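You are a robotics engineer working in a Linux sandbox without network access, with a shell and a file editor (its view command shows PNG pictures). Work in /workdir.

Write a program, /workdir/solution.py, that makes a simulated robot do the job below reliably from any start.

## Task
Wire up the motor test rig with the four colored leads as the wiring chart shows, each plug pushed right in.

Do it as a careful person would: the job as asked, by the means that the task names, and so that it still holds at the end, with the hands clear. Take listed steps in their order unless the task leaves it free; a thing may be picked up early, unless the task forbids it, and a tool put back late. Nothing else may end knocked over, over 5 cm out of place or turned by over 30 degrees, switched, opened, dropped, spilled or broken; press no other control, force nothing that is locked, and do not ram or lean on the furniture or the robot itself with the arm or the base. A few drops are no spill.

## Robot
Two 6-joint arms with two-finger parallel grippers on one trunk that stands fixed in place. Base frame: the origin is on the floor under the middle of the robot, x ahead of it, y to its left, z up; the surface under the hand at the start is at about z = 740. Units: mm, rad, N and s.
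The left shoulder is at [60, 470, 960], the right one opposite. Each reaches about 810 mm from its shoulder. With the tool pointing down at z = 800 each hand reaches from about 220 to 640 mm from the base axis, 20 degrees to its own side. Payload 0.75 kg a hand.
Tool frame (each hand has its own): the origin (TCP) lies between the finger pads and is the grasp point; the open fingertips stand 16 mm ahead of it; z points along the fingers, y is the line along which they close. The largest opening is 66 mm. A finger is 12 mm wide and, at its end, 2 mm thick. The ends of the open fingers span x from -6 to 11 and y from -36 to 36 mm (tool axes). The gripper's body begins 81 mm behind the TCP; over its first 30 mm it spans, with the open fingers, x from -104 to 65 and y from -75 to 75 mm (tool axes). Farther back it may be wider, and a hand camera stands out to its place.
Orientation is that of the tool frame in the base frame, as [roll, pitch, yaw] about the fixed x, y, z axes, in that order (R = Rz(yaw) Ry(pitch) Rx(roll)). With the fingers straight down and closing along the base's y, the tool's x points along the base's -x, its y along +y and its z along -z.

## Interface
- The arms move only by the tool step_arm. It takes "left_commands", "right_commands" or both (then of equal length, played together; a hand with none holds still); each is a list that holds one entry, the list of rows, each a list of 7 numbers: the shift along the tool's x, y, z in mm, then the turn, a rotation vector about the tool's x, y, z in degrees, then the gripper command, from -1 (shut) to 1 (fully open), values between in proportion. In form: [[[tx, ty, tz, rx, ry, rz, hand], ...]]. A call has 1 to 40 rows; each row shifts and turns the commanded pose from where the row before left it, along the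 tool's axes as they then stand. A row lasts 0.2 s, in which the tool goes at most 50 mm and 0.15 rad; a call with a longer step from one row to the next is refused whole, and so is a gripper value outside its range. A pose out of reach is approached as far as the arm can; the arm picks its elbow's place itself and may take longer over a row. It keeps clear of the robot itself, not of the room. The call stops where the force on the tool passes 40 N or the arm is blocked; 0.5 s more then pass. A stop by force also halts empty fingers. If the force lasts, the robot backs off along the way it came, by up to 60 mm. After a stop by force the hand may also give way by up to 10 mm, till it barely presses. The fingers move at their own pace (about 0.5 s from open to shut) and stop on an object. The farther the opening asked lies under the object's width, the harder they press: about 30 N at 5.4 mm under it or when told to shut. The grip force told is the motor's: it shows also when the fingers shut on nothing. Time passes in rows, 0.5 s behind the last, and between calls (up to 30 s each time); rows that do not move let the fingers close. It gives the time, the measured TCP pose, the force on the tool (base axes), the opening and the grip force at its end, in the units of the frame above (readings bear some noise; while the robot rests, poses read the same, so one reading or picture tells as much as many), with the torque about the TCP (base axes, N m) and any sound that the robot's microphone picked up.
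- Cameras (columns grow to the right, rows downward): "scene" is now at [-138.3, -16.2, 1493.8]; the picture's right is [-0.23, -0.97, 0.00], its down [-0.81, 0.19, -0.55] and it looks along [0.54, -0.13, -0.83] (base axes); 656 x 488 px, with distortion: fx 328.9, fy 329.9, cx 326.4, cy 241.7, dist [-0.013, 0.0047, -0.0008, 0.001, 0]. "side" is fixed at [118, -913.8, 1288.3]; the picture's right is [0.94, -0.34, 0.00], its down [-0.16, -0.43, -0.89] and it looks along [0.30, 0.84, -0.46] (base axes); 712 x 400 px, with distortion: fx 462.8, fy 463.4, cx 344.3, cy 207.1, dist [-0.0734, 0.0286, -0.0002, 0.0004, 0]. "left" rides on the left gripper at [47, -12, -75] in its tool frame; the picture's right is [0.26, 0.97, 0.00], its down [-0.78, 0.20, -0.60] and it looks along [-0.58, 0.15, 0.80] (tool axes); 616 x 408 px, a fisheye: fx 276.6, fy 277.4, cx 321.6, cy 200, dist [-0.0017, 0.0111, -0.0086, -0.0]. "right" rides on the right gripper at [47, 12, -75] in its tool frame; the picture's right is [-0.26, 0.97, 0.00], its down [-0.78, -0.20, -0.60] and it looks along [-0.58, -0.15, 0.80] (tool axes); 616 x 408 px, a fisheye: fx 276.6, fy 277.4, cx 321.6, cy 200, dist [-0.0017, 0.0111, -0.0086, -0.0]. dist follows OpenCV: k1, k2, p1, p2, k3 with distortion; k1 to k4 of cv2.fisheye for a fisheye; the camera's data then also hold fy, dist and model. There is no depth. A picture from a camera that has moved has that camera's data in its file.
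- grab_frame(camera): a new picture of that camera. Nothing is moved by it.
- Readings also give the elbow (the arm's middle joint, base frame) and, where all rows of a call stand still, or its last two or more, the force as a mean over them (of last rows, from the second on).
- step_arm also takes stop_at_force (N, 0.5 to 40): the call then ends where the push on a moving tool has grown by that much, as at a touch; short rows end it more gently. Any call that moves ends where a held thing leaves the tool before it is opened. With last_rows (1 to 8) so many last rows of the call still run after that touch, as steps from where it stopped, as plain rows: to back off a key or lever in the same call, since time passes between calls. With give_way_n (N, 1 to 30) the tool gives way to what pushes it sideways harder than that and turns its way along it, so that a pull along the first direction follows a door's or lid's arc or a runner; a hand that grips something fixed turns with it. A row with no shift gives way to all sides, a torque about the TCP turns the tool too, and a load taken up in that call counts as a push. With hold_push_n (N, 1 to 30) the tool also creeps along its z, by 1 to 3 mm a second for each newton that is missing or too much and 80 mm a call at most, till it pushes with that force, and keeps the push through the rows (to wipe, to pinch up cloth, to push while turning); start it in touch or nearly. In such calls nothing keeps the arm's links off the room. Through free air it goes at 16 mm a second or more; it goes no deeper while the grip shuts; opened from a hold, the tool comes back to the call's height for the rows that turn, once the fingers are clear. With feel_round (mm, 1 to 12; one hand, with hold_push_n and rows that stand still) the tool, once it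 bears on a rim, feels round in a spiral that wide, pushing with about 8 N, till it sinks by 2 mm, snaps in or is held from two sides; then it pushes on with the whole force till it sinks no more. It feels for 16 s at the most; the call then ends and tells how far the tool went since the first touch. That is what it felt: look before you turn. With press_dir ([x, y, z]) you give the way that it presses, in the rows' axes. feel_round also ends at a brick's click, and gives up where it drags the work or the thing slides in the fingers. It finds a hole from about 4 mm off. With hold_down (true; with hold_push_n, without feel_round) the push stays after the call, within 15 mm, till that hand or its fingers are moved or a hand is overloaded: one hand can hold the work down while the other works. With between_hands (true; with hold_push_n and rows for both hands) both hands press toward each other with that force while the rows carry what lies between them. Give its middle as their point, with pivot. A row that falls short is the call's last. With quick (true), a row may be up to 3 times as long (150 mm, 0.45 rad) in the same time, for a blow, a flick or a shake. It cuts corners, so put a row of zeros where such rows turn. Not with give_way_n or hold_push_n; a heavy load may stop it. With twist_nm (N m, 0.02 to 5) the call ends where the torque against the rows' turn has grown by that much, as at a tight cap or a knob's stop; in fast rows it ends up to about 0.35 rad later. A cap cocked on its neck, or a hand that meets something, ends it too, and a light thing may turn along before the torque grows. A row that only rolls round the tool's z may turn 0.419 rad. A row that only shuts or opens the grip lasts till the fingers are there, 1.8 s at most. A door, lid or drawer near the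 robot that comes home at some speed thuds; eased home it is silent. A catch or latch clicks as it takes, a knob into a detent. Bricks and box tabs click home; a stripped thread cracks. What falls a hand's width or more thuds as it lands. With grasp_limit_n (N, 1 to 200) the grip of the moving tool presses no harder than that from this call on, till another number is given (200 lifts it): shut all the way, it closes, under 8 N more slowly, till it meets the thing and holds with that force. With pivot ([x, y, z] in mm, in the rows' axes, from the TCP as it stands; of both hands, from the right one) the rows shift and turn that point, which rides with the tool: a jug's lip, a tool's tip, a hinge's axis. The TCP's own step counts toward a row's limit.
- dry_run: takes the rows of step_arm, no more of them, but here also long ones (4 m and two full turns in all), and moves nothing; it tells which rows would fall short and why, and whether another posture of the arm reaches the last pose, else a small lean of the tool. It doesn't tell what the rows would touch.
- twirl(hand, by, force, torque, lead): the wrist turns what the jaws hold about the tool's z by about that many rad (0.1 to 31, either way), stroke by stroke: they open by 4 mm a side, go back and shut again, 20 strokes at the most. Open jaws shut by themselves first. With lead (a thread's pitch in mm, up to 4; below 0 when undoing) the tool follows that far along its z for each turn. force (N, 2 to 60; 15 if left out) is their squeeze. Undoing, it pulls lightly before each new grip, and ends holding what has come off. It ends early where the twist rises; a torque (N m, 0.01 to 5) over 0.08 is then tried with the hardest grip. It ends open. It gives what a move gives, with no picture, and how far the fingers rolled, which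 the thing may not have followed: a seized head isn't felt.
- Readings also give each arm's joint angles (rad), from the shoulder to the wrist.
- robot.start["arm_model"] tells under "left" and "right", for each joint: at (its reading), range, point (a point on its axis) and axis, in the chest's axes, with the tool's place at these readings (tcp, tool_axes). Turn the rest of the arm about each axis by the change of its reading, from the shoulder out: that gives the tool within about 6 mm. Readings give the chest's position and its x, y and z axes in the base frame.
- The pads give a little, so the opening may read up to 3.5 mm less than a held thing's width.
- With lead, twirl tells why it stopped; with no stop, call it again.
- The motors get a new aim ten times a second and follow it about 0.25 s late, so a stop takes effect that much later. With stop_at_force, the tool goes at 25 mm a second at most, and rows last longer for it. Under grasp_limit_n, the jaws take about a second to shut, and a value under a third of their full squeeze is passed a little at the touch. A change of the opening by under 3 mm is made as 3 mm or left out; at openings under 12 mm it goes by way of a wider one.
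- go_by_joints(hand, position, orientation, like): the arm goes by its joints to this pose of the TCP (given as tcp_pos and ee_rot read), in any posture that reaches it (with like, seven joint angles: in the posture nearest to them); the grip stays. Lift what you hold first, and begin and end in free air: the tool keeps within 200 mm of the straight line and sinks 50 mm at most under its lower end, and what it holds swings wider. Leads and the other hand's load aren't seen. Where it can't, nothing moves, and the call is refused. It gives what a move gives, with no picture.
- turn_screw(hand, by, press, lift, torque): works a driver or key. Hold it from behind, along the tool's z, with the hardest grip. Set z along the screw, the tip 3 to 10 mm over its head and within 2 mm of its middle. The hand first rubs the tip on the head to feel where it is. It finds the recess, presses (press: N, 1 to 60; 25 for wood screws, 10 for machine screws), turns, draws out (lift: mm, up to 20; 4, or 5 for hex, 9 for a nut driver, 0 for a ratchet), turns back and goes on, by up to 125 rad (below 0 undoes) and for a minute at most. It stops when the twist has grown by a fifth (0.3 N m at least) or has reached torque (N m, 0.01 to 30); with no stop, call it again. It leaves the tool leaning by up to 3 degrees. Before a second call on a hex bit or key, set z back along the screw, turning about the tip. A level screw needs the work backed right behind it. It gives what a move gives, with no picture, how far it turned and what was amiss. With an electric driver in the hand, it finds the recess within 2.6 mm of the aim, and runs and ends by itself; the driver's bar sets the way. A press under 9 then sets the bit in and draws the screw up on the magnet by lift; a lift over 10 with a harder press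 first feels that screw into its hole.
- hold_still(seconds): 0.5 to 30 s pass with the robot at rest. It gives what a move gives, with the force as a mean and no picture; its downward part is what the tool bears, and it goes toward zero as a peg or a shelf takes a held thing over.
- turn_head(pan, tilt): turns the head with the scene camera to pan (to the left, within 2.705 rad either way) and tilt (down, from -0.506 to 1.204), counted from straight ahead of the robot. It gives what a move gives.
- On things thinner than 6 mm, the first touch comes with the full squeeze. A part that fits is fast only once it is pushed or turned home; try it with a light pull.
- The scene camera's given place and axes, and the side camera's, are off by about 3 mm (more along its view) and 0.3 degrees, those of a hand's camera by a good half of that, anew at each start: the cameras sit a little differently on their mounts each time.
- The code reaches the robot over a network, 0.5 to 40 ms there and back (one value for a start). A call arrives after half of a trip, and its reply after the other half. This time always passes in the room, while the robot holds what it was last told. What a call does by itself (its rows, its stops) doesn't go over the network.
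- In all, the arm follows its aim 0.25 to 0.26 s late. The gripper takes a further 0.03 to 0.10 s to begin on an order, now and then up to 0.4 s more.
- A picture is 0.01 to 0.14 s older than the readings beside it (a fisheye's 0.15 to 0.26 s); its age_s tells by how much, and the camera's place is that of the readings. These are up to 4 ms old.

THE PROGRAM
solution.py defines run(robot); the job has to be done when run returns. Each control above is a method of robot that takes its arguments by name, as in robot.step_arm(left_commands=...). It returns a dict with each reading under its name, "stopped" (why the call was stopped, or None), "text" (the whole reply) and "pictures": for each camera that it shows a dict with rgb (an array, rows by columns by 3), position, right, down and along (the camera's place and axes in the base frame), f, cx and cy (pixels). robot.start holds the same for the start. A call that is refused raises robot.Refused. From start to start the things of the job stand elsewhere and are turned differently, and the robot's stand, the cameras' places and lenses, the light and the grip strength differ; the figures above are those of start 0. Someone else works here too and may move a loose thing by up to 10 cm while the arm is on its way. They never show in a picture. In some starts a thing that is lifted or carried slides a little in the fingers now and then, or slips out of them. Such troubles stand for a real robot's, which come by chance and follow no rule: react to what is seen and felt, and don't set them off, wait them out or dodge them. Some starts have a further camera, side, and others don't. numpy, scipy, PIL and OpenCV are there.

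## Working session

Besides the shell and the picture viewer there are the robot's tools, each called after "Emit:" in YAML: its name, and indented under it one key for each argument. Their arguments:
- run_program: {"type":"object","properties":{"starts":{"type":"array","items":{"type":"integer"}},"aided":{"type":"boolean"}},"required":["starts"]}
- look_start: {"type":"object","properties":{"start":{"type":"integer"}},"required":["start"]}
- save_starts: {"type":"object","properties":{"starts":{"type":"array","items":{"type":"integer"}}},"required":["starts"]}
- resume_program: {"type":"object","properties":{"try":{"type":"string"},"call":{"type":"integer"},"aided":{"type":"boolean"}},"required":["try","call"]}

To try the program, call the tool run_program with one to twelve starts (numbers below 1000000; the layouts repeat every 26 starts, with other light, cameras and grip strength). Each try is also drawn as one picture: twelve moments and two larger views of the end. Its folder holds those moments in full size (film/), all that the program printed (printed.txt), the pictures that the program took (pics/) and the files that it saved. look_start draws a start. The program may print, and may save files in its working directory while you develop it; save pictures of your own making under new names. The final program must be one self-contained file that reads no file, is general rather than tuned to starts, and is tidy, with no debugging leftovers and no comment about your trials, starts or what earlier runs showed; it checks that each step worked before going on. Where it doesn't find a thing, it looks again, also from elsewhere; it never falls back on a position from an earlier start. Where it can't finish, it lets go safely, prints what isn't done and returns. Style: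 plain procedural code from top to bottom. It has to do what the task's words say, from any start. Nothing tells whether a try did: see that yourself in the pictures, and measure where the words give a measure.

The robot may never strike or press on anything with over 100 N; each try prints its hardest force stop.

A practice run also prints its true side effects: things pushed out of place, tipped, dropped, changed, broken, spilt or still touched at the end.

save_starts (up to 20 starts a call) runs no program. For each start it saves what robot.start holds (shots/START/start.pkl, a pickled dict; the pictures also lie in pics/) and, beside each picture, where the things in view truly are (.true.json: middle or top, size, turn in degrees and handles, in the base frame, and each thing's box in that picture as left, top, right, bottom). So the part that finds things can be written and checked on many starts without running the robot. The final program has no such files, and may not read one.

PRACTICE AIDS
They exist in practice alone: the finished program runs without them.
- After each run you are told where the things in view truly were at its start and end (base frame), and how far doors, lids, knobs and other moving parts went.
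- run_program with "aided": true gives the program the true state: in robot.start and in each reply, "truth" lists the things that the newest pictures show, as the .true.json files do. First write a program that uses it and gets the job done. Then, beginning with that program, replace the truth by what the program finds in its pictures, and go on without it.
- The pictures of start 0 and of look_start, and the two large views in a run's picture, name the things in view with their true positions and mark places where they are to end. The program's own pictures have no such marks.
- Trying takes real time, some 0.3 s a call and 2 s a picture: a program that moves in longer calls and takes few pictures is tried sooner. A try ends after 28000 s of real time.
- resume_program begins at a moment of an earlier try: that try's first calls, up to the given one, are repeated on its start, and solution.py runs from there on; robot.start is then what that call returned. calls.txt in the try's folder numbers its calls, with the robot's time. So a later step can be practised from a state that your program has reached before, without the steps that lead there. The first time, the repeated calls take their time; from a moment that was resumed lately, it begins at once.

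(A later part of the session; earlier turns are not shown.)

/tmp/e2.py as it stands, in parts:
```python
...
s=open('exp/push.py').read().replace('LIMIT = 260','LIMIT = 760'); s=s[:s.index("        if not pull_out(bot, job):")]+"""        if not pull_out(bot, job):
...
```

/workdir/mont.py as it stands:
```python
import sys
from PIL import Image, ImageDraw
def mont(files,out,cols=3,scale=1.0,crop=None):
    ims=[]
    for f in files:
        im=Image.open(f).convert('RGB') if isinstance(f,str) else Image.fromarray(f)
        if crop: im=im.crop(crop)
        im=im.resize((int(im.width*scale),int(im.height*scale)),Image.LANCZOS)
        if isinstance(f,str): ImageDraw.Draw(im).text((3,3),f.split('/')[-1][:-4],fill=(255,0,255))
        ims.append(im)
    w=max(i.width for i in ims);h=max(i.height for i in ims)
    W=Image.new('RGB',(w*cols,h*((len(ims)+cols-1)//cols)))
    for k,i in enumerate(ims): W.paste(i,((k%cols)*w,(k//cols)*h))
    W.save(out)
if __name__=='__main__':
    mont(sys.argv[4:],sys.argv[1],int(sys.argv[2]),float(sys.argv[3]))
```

```bash
cd /workdir; cat lv.py | head -60; ls runs/051_start311/pics | awk 'NR<=200' | grep png | tr '\n' ' '
```

```text
"log viewer: python lv.py RUN idx,idx.. [zoom]  (re-runs the vision of each logged look and draws it)"
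import sys,glob,builtins
exec(''.join(open('/workdir/src/'+f).read() for f in('a_base.py','b_arm.py','c_see.py','d_job.py')))
from mont import mont
MOUNTS=pickle.load(open('/workdir/mounts.pkl','rb'))
def load(run):
    L=pickle.load(open(f'/workdir/runs/{run}/log.pkl','rb'))[1]; s=int(run.split('start')[1])
    for e in L:
        if 'mount' not in e: e['mount']=MOUNTS.get((s,e['camera']))
    return L
def view_of(e): return make_view(SimpleNamespace(reply=e['reply'],arms={e['camera']:SimpleNamespace(camera=e['mount'])}),e['camera'],e['picture'])
def redo(e):
    v=view_of(e); t=e['tag']; o=None
    if t[0] in('hover','near'): o=plug_on_table(v,t[1],t[2],50 if t[0]=='hover' else 20)
    if t[0]=='held': o=plug_in_hand(v,t[1],t[2])
    if t[0]=='box': o=box_from_hand(v,t[1][0],*t[2],[])
    if t[0] in('socket','home'): h=plug_in_hand(v,t[1],t[5]); tcp,T=v['tool']; o=h,socket_from_hand(v,t[2],t[3],t[4],(tcp+T@h[0][0],T@h[0][1]),t[6] if len(t)>6 else 6)
    if t[0]=='again': o=socket_from_hand(v,t[2],t[3],t[4],t[5],8)
    if t[0]=='check':
        p,Q,s=box_from_hand(v,t[2][0],*t[3],[t[2]]); o=gap_at_socket(v,t[1],p+Q@socket_offset(t[2]),Q)
    return v,o
def draw(v,k,crop=None,dots=True):
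    g=min(2.2,190/np.percentile(v['image'],85)); im=cv2.resize(np.clip(v['image']*g,0,255).astype(np.uint8),None,fx=k,fy=k,interpolation=cv2.INTER_CUBIC)
    if dots:
      for c in cv2.findContours((v['clear']>.5).astype(np.uint8),cv2.RETR_LIST,cv2.CHAIN_APPROX_SIMPLE)[0]: cv2.polylines(im,[((c+.5)*k).astype(np.int32)],True,(0,200,255),1)
      for d in v.get('dbg',[]):
        for u,w,r in zip(d['u'],d['w0'],d['r']): cv2.circle(im,(int(round((u[0]+.5)*k-.5)),int(round((u[1]+.5)*k-.5))),1 if k>=2 else 0,(0,255,0) if w>.3 and abs(r)<1 else (255,0,255),-1)
    if crop: im=im[int(crop[1]*k):int(crop[3]*k),int(crop[0]*k):int(crop[2]*k)]
    return np.ascontiguousarray(im)
if __name__=='__main__':
    L=load(sys.argv[1])
    if len(sys.argv)==2: print(' '.join(f"{i}:{e['tag'][0]}" for i,e in enumerate(L))); sys.exit()
    mode=sys.argv[3] if len(sys.argv)>3 else 'f'; ims=[]
    for i in eval('list(np.r_['+sys.argv[2]+'])'):
        e=L[i]; v,o=redo(e); x=305 if e['camera']=='left' else 325
        if mode[0]=='f': im=draw(v,1,None,mode[-1]!='n')
        elif mode[0]=='s': im=draw(v,2,(130,190,530,400),mode[-1]!='n')
        elif mode[0]=='m': im=draw(v,2,(200,20,440,260),mode[-1]!='n')
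        else: im=draw(v,3,(x-50,70,x+50,240),mode[-1]!='n')
        sh=' %.2f %.2f'%(o[0][1],o[1][2]) if e['tag'][0] in('socket','home') else ' %.2f'%o[-1] if e['tag'][0] in('held','box','check') else ''
        cv2.putText(im,f"{i} {e['tag'][0]}"+sh,(3,14),0,.5,(255,255,0),1); ims.append(im)
    mont(ims,'/workdir/v/a.png',min(len(ims),dict(f=3,m=4,z=6,s=2)[mode[0]]))
000_left.png 000_right.png 000_scene.png 000_side.png 006_scene.png 010_left.png 013_left.png 017_left.png 033_left.png 039_left.png 044_left.png 048_left.png 090_left.png 094_scene.png 097_left.png 1003_left.png 1006_scene.png 1008_scene.png 1011_left.png 1014_left.png 101_left.png 1031_left.png 1036_left.png 1040_left.png 1044_left.png 104_left.png 1070_left.png 1073_scene.png 1076_left.png 1079_scene.png 1082_left.png 1085_scene.png 1088_left.png 1091_left.png 1108_left.png 1113_left.png 1117_left.png 1121_left.png 1157_left.png 1160_scene.png 1163_left.png 1166_scene.png 1168_scene.png 1171_left.png 1174_left.png 1177_left.png 1180_left.png 1189_scene.png 1192_right.png 1195_scene.png 1197_scene.png 1199_scene.png 119_left.png 1201_scene.png 1204_left.png 1207_left.png 1210_left.png 1230_scene.png 1233_left.png 1237_left.png 1240_left.png 124_left.png 1259_scene.png 1262_left.png 1265_left.png 1268_left.png 1285_left.png 1292_scene.png 1294_scene.png 1297_right.png 129_left.png 1300_right.png 1304_left.png 1308_left.png 1318_scene.png 1321_scene.png 1324_left.png 1328_scene.png 1331_scene.png 1334_left.png 1337_left.png 133_left.png 1340_left.png 1361_scene.png 1364_left.png 1367_left.png 1370_left.png 1383_left.png 1388_left.png 1392_left.png 1396_left.png 1415_left.png 1418_scene.png 157_left.png 160_scene.png 163_right.png 167_right.png 170_right.png 185_right.png 190_right.png # notes
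```

```bash
cd /workdir; cat src/d_job.py
```

```text
# ---------------------------------------------------------------- overview

def survey(bot, rig):
    """Looks at the whole table with the hands out of the way; returns the view if it shows the rig."""
    for hand in HANDS:
        park(bot, rig, hand)
    pan = (0.0, 0.15, -0.15)[rig.searches % 3]
    if pan != bot.pan:
        note(bot, bot.robot.turn_head(pan=pan, tilt=0.85))
        bot.pan = pan
    TAG[0] = ('survey', dict(rig.boxes), list(rig.filled))  #D
    view = look(bot, 'scene')
    boxes = {}
    for name in BOXES:
        p, R, share = box_from_above(view, name, rig.boxes.get(name))
        if name in rig.boxes and (share < 0.7 or np.linalg.norm(p - rig.boxes[name][0]) > 8):
            p, R, share = max((p, R, share), box_from_above(view, name), key=lambda found: found[2])
        if name not in rig.boxes or share < 0.7 or np.linalg.norm(p - rig.boxes[name][0]) > 3: print(' box', name, p, round(np.degrees(heading_of(R))), round(share, 2))  #D
        if share < 0.5:
            return None
        boxes[name] = p, R
    rig.boxes, rig.at_first, rig.holds, rig.seen = boxes, rig.at_first or dict(boxes), {}, {}
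    rig.map = map_table(view, rig)
    return view if rig.map else None


def map_table(view, rig):
    """The table before the boxes as the head camera sees it; None if the mat isn't found."""
    for name, low, high in blocks_of(rig):
        hide(view, rig.boxes[name][0] + grid(*zip(low, high)) @ rig.boxes[name][1].T)
    places, colours, seen = top_view(view, np.arange(170, 640, 2.0), np.arange(-600, 600, 2.0), TABLE + PLUG_HALF)
    for name, (p, R) in rig.boxes.items():
        local = (places - p) @ R
        seen &= (local[..., 0] < -10) | (np.abs(local[..., 1]) > BOXES[name]['half'] + 35)
    maps = colour_maps(colours, seen, 2.0)
    mat = cv2.morphologyEx(maps.pop('mat').astype(np.uint8), cv2.MORPH_OPEN, np.ones((9, 9)))
    _, labels, stats, _ = cv2.connectedComponentsWithStats(cv2.morphologyEx(mat, cv2.MORPH_CLOSE, np.ones((17, 17))))
    if len(stats) < 2:
        return None
    hull = cv2.convexHull(cv2.findNonZero((labels == 1 + np.argmax(stats[1:, 4])).astype(np.uint8)))
    on_mat = cv2.fillConvexPoly(np.zeros_like(mat), hull, 1)
    # The lane is a strip of the mat that lies before the loops of the connected leads.
    lane = max(places[on_mat > 0][:, 0].min() + 50, rig.boxes['controller'][0][0] - 215)
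    cables = cable_maps(colours, seen, 2.0)
    return SimpleNamespace(places=places, likeness=maps, cables=cables, lane=lane, eye=view['p'],
                           off_mat=2 * cv2.distanceTransform(1 - on_mat, cv2.DIST_L2, 3), barred=~seen | (on_mat == 0))


def marks_near(places, marks, colour):
    """How many of the marks for a colour lie close to each place."""
    return sum(np.linalg.norm((places - mark)[..., :2], axis=-1) < 25 for other, mark in marks if other == colour)


def loose_plugs(rig, colour):
    """The likeliest loose plugs of a colour in the overview, without those looked for in vain."""
    off_mat = ramp(rig.map.off_mat, 0, 6) + ramp(rig.map.off_mat, 70, 100)
    penalty = 0.45 * off_mat + marks_near(rig.map.places, rig.in_vain, colour)
    spots = best_spots(rig.map.places, rig.map.likeness[colour], PLUG_SHAPE, len(free_sockets(rig, colour)), penalty)
    for spot in spots:
        spot.mapped_at, spot.crowding = spot.p, crowding(rig, spot)
    return [spot for spot in spots if spot.score > 0.4]


def anchor_of(rig, colour):
    """The place on the table under the rear of the lead's plug that is in, if one is."""
    for socket in rig.wiring[colour]:
        if socket in rig.filled:
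            p, R = socket_pose(rig, socket)
            return p - R @ [40, 0, SOCKET_HEIGHT - PLUG_HALF]
    return None


def near_anchor(rig, colour, places):
    """How surely, from 0 to 1, places on the table lie where the lead comes down from its plug that is in."""
    anchor = anchor_of(rig, colour)
    return 0 if anchor is None else ramp(np.linalg.norm(places - anchor, axis=-1), 110, 60)


def cable_spots(rig, colour, plugs):
    """Places where a lead's cable can be pinched near a loose end, each with its length from the anchor."""
    places, cables, anchor = rig.map.places, rig.map.cables, anchor_of(rig, colour)
    own = ramp(cv2.GaussianBlur(2 * cables[colour] - sum(cables.values()), (0, 0), 1), 0.05, 0.4) * ~rig.map.barred
    points = places[own > 0.5]
    if not len(points):
        return []
    ends = [anchor] if anchor is not None else [plug.p for plug in plugs] or points[:1]
    tree = cKDTree(points)
    gaps, first = tree.query(ends)
    along = np.min(dijkstra(tree.sparse_distance_matrix(tree, 25), indices=first) + gaps[:, None], 0)
    length = np.where(np.isinf(along), cKDTree(ends).query(points)[0], along)[tree.query(places)[1]]
    penalty = 0.3 * covered(rig, places) + marks_near(places, rig.mishaps, colour)
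    for plug in plugs:
        apart = np.linalg.norm(places - plug.p, axis=-1)
        penalty += apart < 42
        if anchor is not None and plug.score > SURE:
            on_tail = (apart < 95) & ((plug.p - places) @ rot_z(plug.heading)[:, 0] > 0.8 * apart)
            length = np.where(on_tail, SLACK - apart, np.minimum(length, SLACK - np.maximum(apart, 110)))
    to_end = length if anchor is None else SLACK - length
    penalty += np.abs(to_end - 55) / 300 + 0.4 * near_anchor(rig, colour, places)
    spots = best_spots(places, own.astype(np.float32), CABLE_SHAPE, 6, penalty)
    for spot in spots:
        spot.length = length[spot.cell]
    return [spot for spot in spots if spot.score > 0.1]


def crowding(rig, plug):
    """The length of cable that lies or hovers where the fingers would close around a plug."""
    near = np.linalg.norm(rig.map.places - plug.p, axis=-1) < 80
    R, sight = rot_z(plug.heading), plug.p - rig.map.eye
    local, inside = (rig.map.places[near] - plug.p) @ R, False
    for height in range(0, 37, 6):
        along, aside, _ = (local + height * sight @ R / sight[2]).T
        inside |= (along > -24 - 0.5 * height) & (along < 12) & (np.abs(aside) < 17)
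    own = (np.abs(local[:, 1]) < 11) & (local[:, 0] < 38)
    return 0.6 * np.sum(sum(rig.map.cables.values())[near] * inside * ~own)


def under_loop(rig, colour, places):
    """How surely, from 0 to 1, places on the table lie under a lead's loop once it is connected."""
    (a, A), (b, B) = (socket_pose(rig, socket) for socket in rig.wiring[colour])
    span, offset = np.linalg.norm(b - a), places - (a + b) / 2
    inside = np.minimum(span / 2 - np.abs(offset @ unit(b - a)), 170 - 0.3 * span + offset @ unit(A[:, 0] + B[:, 0]))
    return ramp(inside, -35, 5)


def covered(rig, places):
    return sum(under_loop(rig, colour, places) for colour in rig.wiring if not free_sockets(rig, colour))


def laying_cost(rig, colour):
    """For each place of the overview, how ill it suits a plug of this colour that is to be taken again."""
    clutter = np.maximum(rig.map.barred, sum(rig.map.cables.values()) - 0.7 * rig.map.cables[colour])
    overhung = covered(rig, rig.map.places) + near_anchor(rig, colour, rig.map.places)
    return 30 * cv2.blur(clutter.astype(np.float32), (35, 35)) + 4 * overhung


def free_places(rig, colour, *near):
    """The best places for laying a plug down near the given points, and their costs."""
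    places, anchor = rig.map.places[::12, ::12].reshape(-1, 3), anchor_of(rig, colour)
    way = sum(np.linalg.norm(places - point, axis=-1) for point in near)
    cost = laying_cost(rig, colour)[::12, ::12].ravel() + (way + np.abs(places[:, 1])) / 150
    if anchor is not None:
        cost += np.maximum(np.linalg.norm(places - anchor, axis=-1) - (LEAD - 75), 0) / 8
    order = np.argsort(cost)[:150]
    return places[order], cost[order]


# ---------------------------------------------------------------- planning

def grasp_pose(plug, tilt, backward=False):
    """The hand's pose with the fingertips on the table, beside the middle of a plug's body."""
    R = tool_axes(plug.heading + np.pi * backward, tilt)
    return plug.p - rot_z(plug.heading) @ [-3 if backward else 9, 0, PLUG_HALF - 1] - R @ HEEL, R


def seat_pose(p, R, tilt, roll):
    """The hand's pose around a plug that is home in the socket at p."""
    T = R @ tool_axes(0, tilt, roll)
    return p - R @ rot([roll, 0, 0]) @ [PLUG_FRONT + 9, 0, PLUG_HALF] - T @ HEEL, T


def strain(arm, rig, poses):
    """A cost for passing close to limits or things; infinite where a pose can't be taken."""
    room = min(leeway(arm, *pose) for pose in poses)
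    if room < 0:
        return np.inf
    gap = min(clearance(rig, *pose) for pose in poses)
    return np.inf if gap < 3 else 3 * ramp(room, 0.25, 0) ** 2 + 8 * ramp(gap, 16, 3) ** 2


def grasp_strain(arm, rig, plug, tilt, backward=False):
    p, R = grasp_pose(plug, tilt, backward)
    return strain(arm, rig, [(p - back * R[:, 2], R) for back in (0, 50, HOVER)] + [(p + 50 * UP, R)])


def possible_holds(bot, rig, hand):
    """The poses in which a hand can press on the controller's heat sink or lid, with their costs."""
    foot, Q = rig.boxes['controller']
    arm, side, holds = bot.arms[hand], HANDS[hand], []
    points = np.vstack([HAND_POINTS[HAND_POINTS[:, 2] < -35], WRIST_POINTS])
    spots = np.vstack([grid([72, 92], [0, 25, 48], [BOXES['controller']['height']]),
                       grid([24], [25, 50, 80], [BOXES['controller']['top']])])
    for (x, y, z), heading, tilt, spin in itertools.product(spots, np.radians(range(-90, 16, 15)),
                                                            (0.3, 0.55, 0.75, 0.9, 1.0), (-1, -0.5, 0, 0.5, 1)):
        T = tool_axes(side * heading, tilt) @ rot_z(spin)
        p = foot + Q @ [x, side * y, z] - T @ [2.5, 0, 17]
        room = min(leeway(arm, p + height * UP, T) for height in (0, -20, 45))
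        gap = clearance(rig, p, T, points) if room > 0.08 else 0
        if gap > 10:
            cost = y / 60 + tilt + 0.3 * abs(spin) + 2 * ramp(room, 0.3, 0.08) ** 2 + 2 * ramp(gap, 30, 10) ** 2
            holds.append(SimpleNamespace(cost=cost, p=p, R=T, body=body_of(arm, p, T)[::2]))
    return sorted(holds, key=lambda hold: hold.cost)


def best_hold(bot, rig, hand, busy_pose, least_gap):
    """The cost of the best hold that keeps clear of the other arm in its pose, and that hold."""
    if hand not in rig.holds:
        rig.holds[hand] = possible_holds(bot, rig, hand)
    busy, best = cKDTree(body_of(bot.arms[OTHER[hand]], *busy_pose)), (np.inf, None)
    for hold in rig.holds[hand]:
        if hold.cost >= best[0]:
            break
        gap = busy.query(hold.body, distance_upper_bound=75)[0].min()
        cost = hold.cost + 4 * ramp(gap, 75, 35) ** 2
        if gap > least_gap and cost < best[0]:
            best = cost, hold
            hold.gap = gap  #D
    return best


def ways_to_plug_in(bot, rig, socket):
    """For each hand and tilt of the fingers that will do at a socket: the cost and the best roll."""
    p, R = socket_pose(rig, socket)
    ways, drift = {}, np.linalg.norm(rig.boxes['controller'][0] - rig.at_first['controller'][0])
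    for hand, tilt in itertools.product(HANDS, (0.25, 0.35, 0.45, 0.55, 0.62)):
        best = np.inf, 0
        for roll in (0, 0.15, -0.15, 0.3, -0.3, 0.45, -0.45):
            home, T = seat_pose(p, R, tilt, roll)
            poses = [(home - back * R[:, 0], T) for back in (0, 40, 88)] + [(p + R @ OVER_SOCKET, T)]
            cost = strain(bot.arms[hand], rig, poses) + 3 * abs(roll) + 6 * abs(tilt - 0.42)
            if socket[0] == 'controller' and cost < best[0]:
                # The controller is light: unheld, it gives way, above all to a push near its ends.
                unheld = (7.5 if abs(socket_offset(socket)[1]) > 50 else 4) + drift / 4
                cost += min(0.4 * best_hold(bot, rig, OTHER[hand], (home, T), 36)[0], unheld)
            best = min(best, (cost, roll))
        if best[0] < np.inf:
            ways[hand, tilt] = best
    return ways


def make_move(cost, target, hand, tilt, backward, socket=None, roll=0.0, lay_at=None):
    return SimpleNamespace(cost=cost, target=target, hand=hand, tilt=tilt, backward=backward,
                           socket=socket, roll=roll, lay_at=lay_at)


def easiest_grasps(bot, rig, target):
    grasps = sorted((grasp_strain(bot.arms[hand], rig, target, tilt, backward) + 2 * abs(tilt - 0.25) + backward,
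                     hand, tilt, backward)
                    for hand, tilt, backward in itertools.product(HANDS, (0, 0.12, 0.25, 0.4, 0.55), (False, True)))
    return [grasp for grasp in grasps if grasp[0] < np.inf][:4]


def plan_direct(bot, rig, plug, socket, ways):
    """The easiest way to take a plug from where it lies right to a socket; its cost is infinite if there is none."""
    best = make_move(np.inf, plug, None, 0, False)
    for (hand, tilt), (cost, roll) in sorted(ways.items(), key=lambda way: way[1]):
        if cost < best.cost:
            cost += grasp_strain(bot.arms[hand], rig, plug, tilt)
            best = make_move(cost, plug, hand, tilt, False, socket, roll) if cost < best.cost else best
    return best


def plan_relay(bot, rig, colour, plug, socket, ways):
    """The easiest way to lay a plug on a free place from which it can go right to a socket."""
    grasps = easiest_grasps(bot, rig, plug)
    places, cost = free_places(rig, colour, plug.p, socket_pose(rig, socket)[0])

    @functools.cache
    def onward(k, steps):
        laid = SimpleNamespace(p=places[k], heading=np.radians(15 * steps))
        return min(plan_direct(bot, rig, laid, socket, ways).cost, 16)

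    best, least = make_move(np.inf, plug, None, 0, False), np.inf
    for k in range(len(places)):
        if not grasps or cost[k] + grasps[0][0] + min(ways.values())[0] > least:
            break
        # Let go, the plug springs most of the way round to where its cable trails.
        trailing = np.arctan2(*(places[k] - plug.p + 100 * rot_z(plug.heading)[:, 0])[1::-1])
        for heading in np.radians(range(-90, 91, 30)):
            laid = SimpleNamespace(p=places[k], heading=heading)
            bend = wrap(trailing - heading)
            second = np.mean([onward(k, round((heading + 0.6 * bend) / np.radians(15)) + d) for d in (-1, 1)])
            if second < 16 and cost[k] + grasps[0][0] + second < least:
                first, *grasp = min((grasp[0] + grasp_strain(bot.arms[grasp[1]], rig, laid, *grasp[2:]), *grasp[1:])
                                    for grasp in grasps)
                total = cost[k] + first + second + 0.3 * bend ** 2
                if total < least:
                    best, least = make_move(first + second, plug, *grasp, socket, lay_at=laid), total
    return best


def plan_move(bot, rig, colour, plugs, ways):
    """What to do next with a lead: a plug, the hand that takes it and where it goes; None if nothing will do."""
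    pairs = [(plug, socket) for plug in plugs for socket in ways if ways[socket]]
    direct = [plan_direct(bot, rig, plug, socket, ways[socket]) for plug, socket in pairs]
< truncated lines 287-669 >
...ace), pin_place(bot, job), truth(bot, job))  #D
    first = pin_place(bot, job)[0]
    inside = min(first + 3.5, 8.5)
    for push in (5, 7, 7, 9, 9):
        if first < -3 or pin_place(bot, job)[0] > inside or not rock(bot, job, push):
            break
    depth, *aside = pin_place(bot, job)
    return depth > inside and np.linalg.norm(aside) < 6


def draw_back(bot, job):
    now, *aside = pin_place(bot, job)
    for depth in (now, now - 4, now - 9, min(now - 12, -22)):
        nudge(bot, job.hand, *pin_pose(job, depth, aside, yaw=job.yaw), free=False)


def hold_controller(bot, rig, job):
    """Presses with the other hand's shut fingers on top of the controller, if it can; returns the hold."""
    hand, (p, T) = OTHER[job.hand], measured(bot, job.hand)
    arm, hold = bot.arms[hand], best_hold(bot, rig, hand, (p + 8 * job.axes[:, 0], T), 29)[1]
    if hold:
        arm.grip = -0.9
        if travel(bot, rig, hand, hold.p + 45 * UP, hold.R) and touch_down(bot, hand, hold.p, hold.R, 16):
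            for force in (12, 21):
                send(bot, hand, [pressing(arm, *measured(bot, hand), -force * UP)], still=2, step=5)
        print('   hold', round(hold.cost, 1), round(min(hold.gap, 99)), measured(bot, hand)[0] - hold.p, force_on(bot, hand), round(np.arccos(-hold.R[2, 2]), 2))  #D
    return hold


def push_home(bot, job, box_held):
    """Pushes the plug, harder whenever it sticks, till it snaps or the box gives way; True if it snapped."""
    push, catch = 7, np.inf
    for _ in range(18):
        depth = pin_place(bot, job)[0]
        if push >= 9 and catch == np.inf:
            catch = np.clip(depth + 1, 12, 17)
        slide = max(depth - catch, 0)
        if not box_held and push >= 9:   # a sliding box turns away from the push
            job.yaw = -np.sign(socket_offset(job.socket)[1]) * (0.009 + 0.008 * slide)
        if bot.snaps > job.snaps or slide > 12 or push > 25 or not rock(bot, job, push):
            break
        push += 2 * (pin_place(bot, job)[0] < depth + 1)
    ease_off(bot, job.hand)
    return bot.snaps > job.snaps


def pull_out(bot, job):
    """Rocks a plug back out of its socket; False if it stays in."""
    outside, pops = pin_place(bot, job)[0] - 8, bot.pops
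    for pull in (5, 7, 9, 9, 11, 11, 11, 13):
        if not (holds_plug(bot, job.hand) and rock(bot, job, -pull)):
            break
        # While the pull lasts, the pin is still in and it is the box that has come along.
        if pin_place(bot, job)[0] < outside and force_on(bot, job.hand) @ job.axes[:, 0] < 3:
            draw_back(bot, job)
            bot.pops = pops
            return True
        job.yaw *= 0.75
    ease_off(bot, job.hand)
    return False


def seat_plug(bot, rig, job):
    """Pushes a plug whose pin has entered home, or else takes it out again; True if it is left in."""
    hold = job.socket[0] == 'controller' and bot.snaps == job.snaps and hold_controller(bot, rig, job)
    left_in = push_home(bot, job, bool(hold)) or not pull_out(bot, job)
    job.pushes_left -= 2 if job.socket[0] == 'controller' and not hold else 1   # unheld, it would only slide on
    if hold:
        nudge(bot, OTHER[job.hand], hold.p + 45 * UP, hold.R, free=False)
        park(bot, rig, OTHER[job.hand])
    return left_in


def make_job(bot, colour, socket, hand, tilt, roll, held=None):
    return SimpleNamespace(colour=colour, socket=socket, hand=hand, tilt=tilt, roll=roll, held=held,
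                           hole=None, R=None, axes=None, aim=np.zeros(2), yaw=0.0, snaps=bot.snaps, pushes_left=2)


def face_socket(bot, rig, job):
    """Finds the socket from above and lowers the held plug before it."""
    if not (find_socket(bot, rig, job) and holds_plug(bot, job.hand)):
        return False
    p, T = pin_pose(job, -80, (-14 * HANDS[job.hand], 0))
    return send(bot, job.hand, [(p + 70 * UP, T), (p, T)])


def plug_in(bot, rig, job):
    """Carries the held plug to its socket and pushes it home; True if it is left in."""
    aims, stage = [(0, 0), (0, 0.6), (0, -0.6), (0, 0), (0.8, 0.2), (-0.8, 0.2), (0, 1.2), (0, -1.2)], 0
    while aims and job.pushes_left > 0:
        job.aim, job.yaw = np.array(aims[0], float), 0.0
        if stage == 0 and not face_socket(bot, rig, job):
            return False
        if not line_up(bot, rig, job, stage):
            draw_back(bot, job)
            return False
        if not feed_pin(bot, job):
            draw_back(bot, job)
            aims = aims[1:]
            stage = 0 if len(aims) % 3 == 2 else 2
        elif seat_plug(bot, rig, job):
            return True
        else:
            stage = 0
    return False


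def release(bot, rig, job, left_in):
    """Lets go of a plug in its socket and checks it, or else lays it down; True if it is home."""
    if not left_in:
        print('RESULT not in', holds_plug(bot, job.hand))  #D
        rig.missed, (hole, R) = job, socket_pose(rig, job.socket)
        near = hole - 130 * R[:, 0]
        places = [SimpleNamespace(p=p, heading=heading_of(R)) for p in free_places(rig, job.colour, near, near)[0]]
        place = min(places[:40], key=lambda place: max(grasp_strain(bot.arms[job.hand], rig, place, job.tilt), 2))
        if holds_plug(bot, job.hand):
            lay_down(bot, rig, job.hand, *grasp_pose(place, job.tilt))
        else:
            let_go(bot, job.hand)
        return False
    rig.filled.append(job.socket)
    let_go(bot, job.hand)
    gap, share = gap_of(bot, rig, job)
    home = bot.snaps > job.snaps and not stands_out(gap, share)
    if not home:
        rig.doubts.append(job.socket)
    print('RESULT', 'in' if home else 'doubt', job.socket[1])  #D
    return home


def gap_of(bot, rig, job):
    """How far the plug stands out of its socket, and how well it is seen."""
    view = find_socket(bot, rig, job)
    if not view:
        return np.inf, 0
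    TAG[0] = LOG[-1]['tag'] = ('check', job.colour, job.socket, rig.boxes[job.socket[0]])  #D
    gap, share = gap_at_socket(view, job.colour, *socket_in(job, view))
    print('   check', job.socket[1], 'gap', round(gap, 1), round(share, 2))  #D
    return gap, share


def take_again(bot, job, gap):
    """Grips a plug that stands out of its socket by gap; True if it is held."""
    middle = np.array([-gap - PLUG_FRONT, 0, 0])
    p, T = seat_pose(np.array([-gap, 0, 0]), np.eye(3), job.tilt, job.roll)
    if not settle(bot, job.hand, *at_socket(job, p - 40 * T[:, 2], T), 3):
        return False
    view = look(bot, job.hand)
    hole, R = socket_in(job, view)
    LOG[-1]['tag'] = ('again', job.colour, job.socket, hole, R, (hole + R @ middle, R))  #D
    hole, R, share = socket_from_hand(view, job.socket, hole, R, (hole + R @ middle, R), 8)
    print('   again', round(share, 2))  #D
    if share < 0.3:
        return False
    note_socket(job, view, hole, R)
    if all(settle(bot, job.hand, *at_socket(job, p - back * T[:, 2], T)) for back in (18, 0)):
        set_fingers(bot, job.hand, 0)
    job.held = (middle - p) @ T, T.T
    job.aim = pin_place(bot, job)[1:]
    return holds_plug(bot, job.hand)


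def look_at_plug(bot, rig, socket):
    """Looks at a plug that is in, from up to three sides; returns a job for it, its gap and how well it is seen."""
    colour = next(colour for colour in rig.wiring if socket in rig.wiring[colour])
    rig.filled.remove(socket)
    ways = sorted(ways_to_plug_in(bot, rig, socket).items(), key=lambda way: way[1])
    rig.filled.append(socket)
    job, gap, share = None, np.inf, 0
    for (hand, tilt), (_, roll) in ways[:3]:
        park(bot, rig, OTHER[hand])
        bot.arms[hand].grip = OPEN / 33 - 1
        job = make_job(bot, colour, socket, hand, tilt, roll)
        gap, share = gap_of(bot, rig, job)
        if share > 0.35:
            break
    return job, gap, share


def stands_out(gap, share):
    return gap > 3.5 and share > 0.6


def inspect(bot, rig, socket):
    """Looks closely at a socket that is in doubt; a plug in it that isn't seen to be home is put in afresh."""
    rig.doubts.remove(socket)
    rig.inspections[socket] += 1
    job, gap, share = look_at_plug(bot, rig, socket)
    if gap == np.inf:
        rig.doubts.append(socket)
    # Before its black disc, a black plug can't be seen to be home.
    elif share < 0.6 or gap > 2.5 or job.colour == 'black':
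        rig.filled.remove(socket)
        seen = share > 0.35 and gap < 11
        if take_again(bot, job, gap if seen else 5):
            left_in = plug_in(bot, rig, job) if pull_out(bot, job) else seat_plug(bot, rig, job)
        else:   # fingers that shut on nothing show that the socket is empty
            left_in = seen and bot.reply[job.hand + '_opening'] > 3
        release(bot, rig, job, left_in)


# ---------------------------------------------------------------- the job

def move_a_plug(bot, rig, colour, plugs):
    """Puts one of a lead's plugs into a socket, or lays it where that can be done from; True if it worked."""
    sockets = free_sockets(rig, colour)
    way, farthest = max((np.linalg.norm(plug.p - socket_pose(rig, s)[0]), s) for plug in plugs for s in sockets)
    # A lead from afar goes to its farthest socket first, which draws its other end along.
    from_afar = len(sockets) == 2 and way > LEAD + 35
    move = approach(bot, rig, colour, plugs, [farthest] if from_afar else sockets)
    if not move:
        print('RESULT no approach')  #D
        return False
    held = take(bot, rig, colour, move)
    if not held:
        print('RESULT not taken')  #D
        rig.mishaps.append((colour, move.mapped_at))
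        if bot.arms[move.hand].grip < -0.9:
            let_go(bot, move.hand)
        return False
    if move.lay_at:
        print('RESULT relay')  #D
        rig.relays[colour] += 1
        return lay_down(bot, rig, move.hand, *grasp_pose(move.lay_at, move.tilt, move.backward))
    job = make_job(bot, colour, move.socket, move.hand, move.tilt, move.roll, held)
    left_in = (not from_afar or draw_along(bot, rig, move)) and plug_in(bot, rig, job)
    rig.relays[colour] = rig.tugs[colour] = 0
    return release(bot, rig, job, left_in)


def advance_a_lead(bot, rig):
    """Takes the next step with one of the leads that aren't connected yet."""
    loose = {colour: loose_plugs(rig, colour) for colour in rig.wiring if free_sockets(rig, colour)}
    job, rig.missed = rig.missed, None
    if job and rig.inspections[job.socket] < 2:
        # A plug that didn't go home and isn't back on the table may be stuck in the socket.
        if sum(plug.score > SURE for plug in loose[job.colour]) < len(free_sockets(rig, job.colour)):
            rig.filled.append(job.socket)
            rig.doubts.append(job.socket)
            return
    colour = rig.in_the_way if rig.in_the_way in loose else choose_lead(rig, loose)
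    rig.in_the_way, filled = None, len(rig.filled)
    print('==', colour, round(bot.reply['t']), [(s.p[:2], round(np.degrees(s.heading)), round(float(s.score), 2)) for s in loose[colour]])  #D
    if any(may_take(rig, colour, plug) for plug in loose[colour]):
        worked = changed = move_a_plug(bot, rig, colour, loose[colour])
    elif not loose[colour] and rig.searches % 2 == 0:
        rig.searches += 1
        return
    else:
        worked = tug(bot, rig, colour, loose[colour])
        rig.tugs[colour] += 1
        rig.searches += rig.searches % 2
        changed = worked or rig.tugs[colour] % 3 == 0
    rig.failures[colour] += not worked
    stirred = list(TINT) if len(rig.filled) > filled else [colour] * changed
    rig.in_vain = [mark for mark in rig.in_vain if mark[0] not in stirred]
    rig.mishaps = [mark for mark in rig.mishaps if mark[0] not in stirred]


def wire_up(bot, rig):
    """Works till every plug is in and has been heard or seen to be home; True if it got there."""
    for _ in range(80):
        view = survey(bot, rig)
        rig.wiring = rig.wiring or (view and read_chart(view, rig))
        due = [socket for socket in rig.doubts if rig.inspections[socket] < 4]
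        if not (view and rig.wiring):
            rig.searches += 1
        elif due:
            print('== inspect', due[0], round(bot.reply['t']))  #D
            inspect(bot, rig, due[0])
        elif len(rig.filled) < len(SOCKETS):
            advance_a_lead(bot, rig)
            if sum(rig.failures.values()) > 20: break  #D
        elif rig.doubts:
            return False
        elif bot.pops:   # some plug has come loose since it snapped
            rig.doubts, bot.pops = list(SOCKETS), 0
        else:
            print('== final', round(bot.reply['t']))  #D
            rig.doubts = [socket for socket in SOCKETS if stands_out(*look_at_plug(bot, rig, socket)[1:])]
            if not (rig.doubts or bot.pops):
                return True
    return False


def truth(bot, job):  #D
    tcp, T = np.array(bot.reply[job.hand + '_tcp_pos']), bot.reply.get('truth', [])  #D
    P = [x for x in T if x['name'] == job.colour + ' plug' and np.linalg.norm(x['centre'] - tcp) < 40]  #D
    B = [x for x in T if x['name'] == {'supply': 'bench supply', 'controller': 'speed controller', 'motor': 'motor stand'}[job.socket[0]]]  #D
    if not P: return ''  #D
    P = P[0]; yaw = (P['yaw'] + 180) % 180 - 90; tilt = P['tilt'] - 90  #D
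    if not B: return 'T ? %s %d %d' % (np.array(P['centre'], int), yaw, tilt)  #D
    B = B[0]; Q = rot_z(np.radians(B['yaw'] + 90))  #D
    hole = np.array([*B['centre'][:2], 740.]) - (59.5 if job.socket[0] == 'supply' else 65) * Q[:, 0] + Q @ socket_offset(job.socket)  #D
    return 'T %s y%d p%d box%s%d' % ((P['centre'] + rot_z(np.radians(yaw)) @ rot_y(-np.radians(tilt)) @ [30, 0, 0] - hole) @ Q, yaw - B['yaw'] - 90, tilt, np.array(B['centre'][:2], int), B['yaw'] + 90)  #D
  #D
  #D
def run(robot):
    bot = SimpleNamespace(robot=robot, reply=robot.start, pan=None, snaps=0, pops=0,
                          arms={hand: make_arm(robot.start, hand) for hand in HANDS})
    for hand, arm in bot.arms.items():
        arm.command = measured(bot, hand)
        arm.camera = camera_mount(bot, hand, robot.start['pictures'][hand])
    rig = SimpleNamespace(boxes={}, at_first={}, seen={}, map=None, holds={}, wiring=None, filled=[], doubts=[],
                          searches=0, in_the_way=None, missed=None, in_vain=[], mishaps=[], relays=Counter(),
                          tugs=Counter(), failures=Counter(), inspections=Counter())
    try:
        done = wire_up(bot, rig)
    except robot.Refused as refusal:
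        print('The robot refused a move:', refusal)
        done = False
    for hand in HANDS:
        if holds_plug(bot, hand):
            let_go(bot, hand)
        park(bot, rig, hand)
    if done:
        print('All eight plugs are home.')
    elif not rig.wiring:
        print('Not done: the rig or its chart was not found.')
    else:
        left = [' '.join(s) for s in SOCKETS if s not in rig.filled or s in rig.doubts]
        print('Not done:', ', '.join(left) or 'the last check of the plugs')
```

```bash
cd /workdir; cat > pv.py <<'E'
"scene pictures of a run without a log: python pv.py RUN_startS t0 t1 [cam]"
import sys,glob,re,cv2,json,numpy as np
from mont import mont
d='/workdir/runs/'+sys.argv[1]; t0,t1=map(float,sys.argv[2:4]); cams=sys.argv[4].split(',') if len(sys.argv)>4 else ['scene']
fs=sorted((int(re.search(r'(\d+)_',f.split('/')[-1]).group(1)),f) for c in cams for f in glob.glob(d+'/pics/*_%s.png'%c))
ims=[]
for n,f in fs:
    if not t0<=n<=t1: continue
    im=cv2.imread(f)[...,::-1]
    if 'scene' in f: im=cv2.resize(im[180:340,220:440],None,fx=2,fy=2,interpolation=cv2.INTER_CUBIC)
    else: im=cv2.resize(im,(440,291))
    im=np.ascontiguousarray(np.clip(im*min(2.2,200/np.percentile(im,88)),0,255).astype(np.uint8)); cv2.putText(im,f.split('/')[-1][:-4],(3,14),0,.5,(255,255,0),1); ims.append(im)
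mont(ims[:20],'/workdir/v/a.png',4)
E
python pv.py 051_start311 0 900; cat runs/051_start311/pics/160_scene.json | head -30; grep -n 'grab' runs/051_start311/calls.txt | awk '$1+0>230 && $1+0<460' | cut -d: -f2 | awk '{printf "%s@%s ",$1,$2}'; ls runs/051_start311/pics/*.png | xargs -n1 basename | sort -n | awk -F_ '$1>230 && $1<480' | tr '\n' ' '
```

```text
{"position": [-128.7, 0.0, 1504.0], "right": [0.0001, -1.0, 0.0], "down": [-0.7503, -0.0001, -0.6611], "along": [0.6611, 0.0001, -0.7503], "f": 273.3, "cx": 326.4, "cy": 241.7, "fy": 274.1, "dist": [-0.013, 0.0047, -0.0008, 0.001, 0], "model": "radial", "age_s": 0.032}231@307.4 269@373.1 272@377.9 275@385.1 278@387.9 281@390.1 306@421.3 309@426.9 312@429.5 316@433.0 319@435.2 338@457.5 341@463.1 344@465.6 348@469.1 351@471.5 368@492.9 371@500.1 374@503.0 377@505.2 400@534.9 403@551.4 406@554.1 409@556.3 412@561.5 415@568.9 418@571.5 421@573.8 424@578.7 427@586.3 430@588.9 433@591.1 436@596.3 439@600.8 442@603.3 445@605.5 459@621.5 231_right.png 234_right.png 250_right.png 256_right.png 260_right.png 264_right.png 306_right.png 309_scene.png 312_right.png 315_right.png 318_right.png 345_scene.png 348_left.png 351_left.png 355_left.png 358_left.png 378_scene.png 381_left.png 384_left.png 388_left.png 391_left.png 409_scene.png 412_right.png 415_right.png 418_right.png 442_scene.png 445_left.png 448_left.png 451_left.png 454_scene.png 457_left.png 460_left.png 463_left.png 466_scene.png 469_left.png 472_left.png 475_left.png 478_scene.png 
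```

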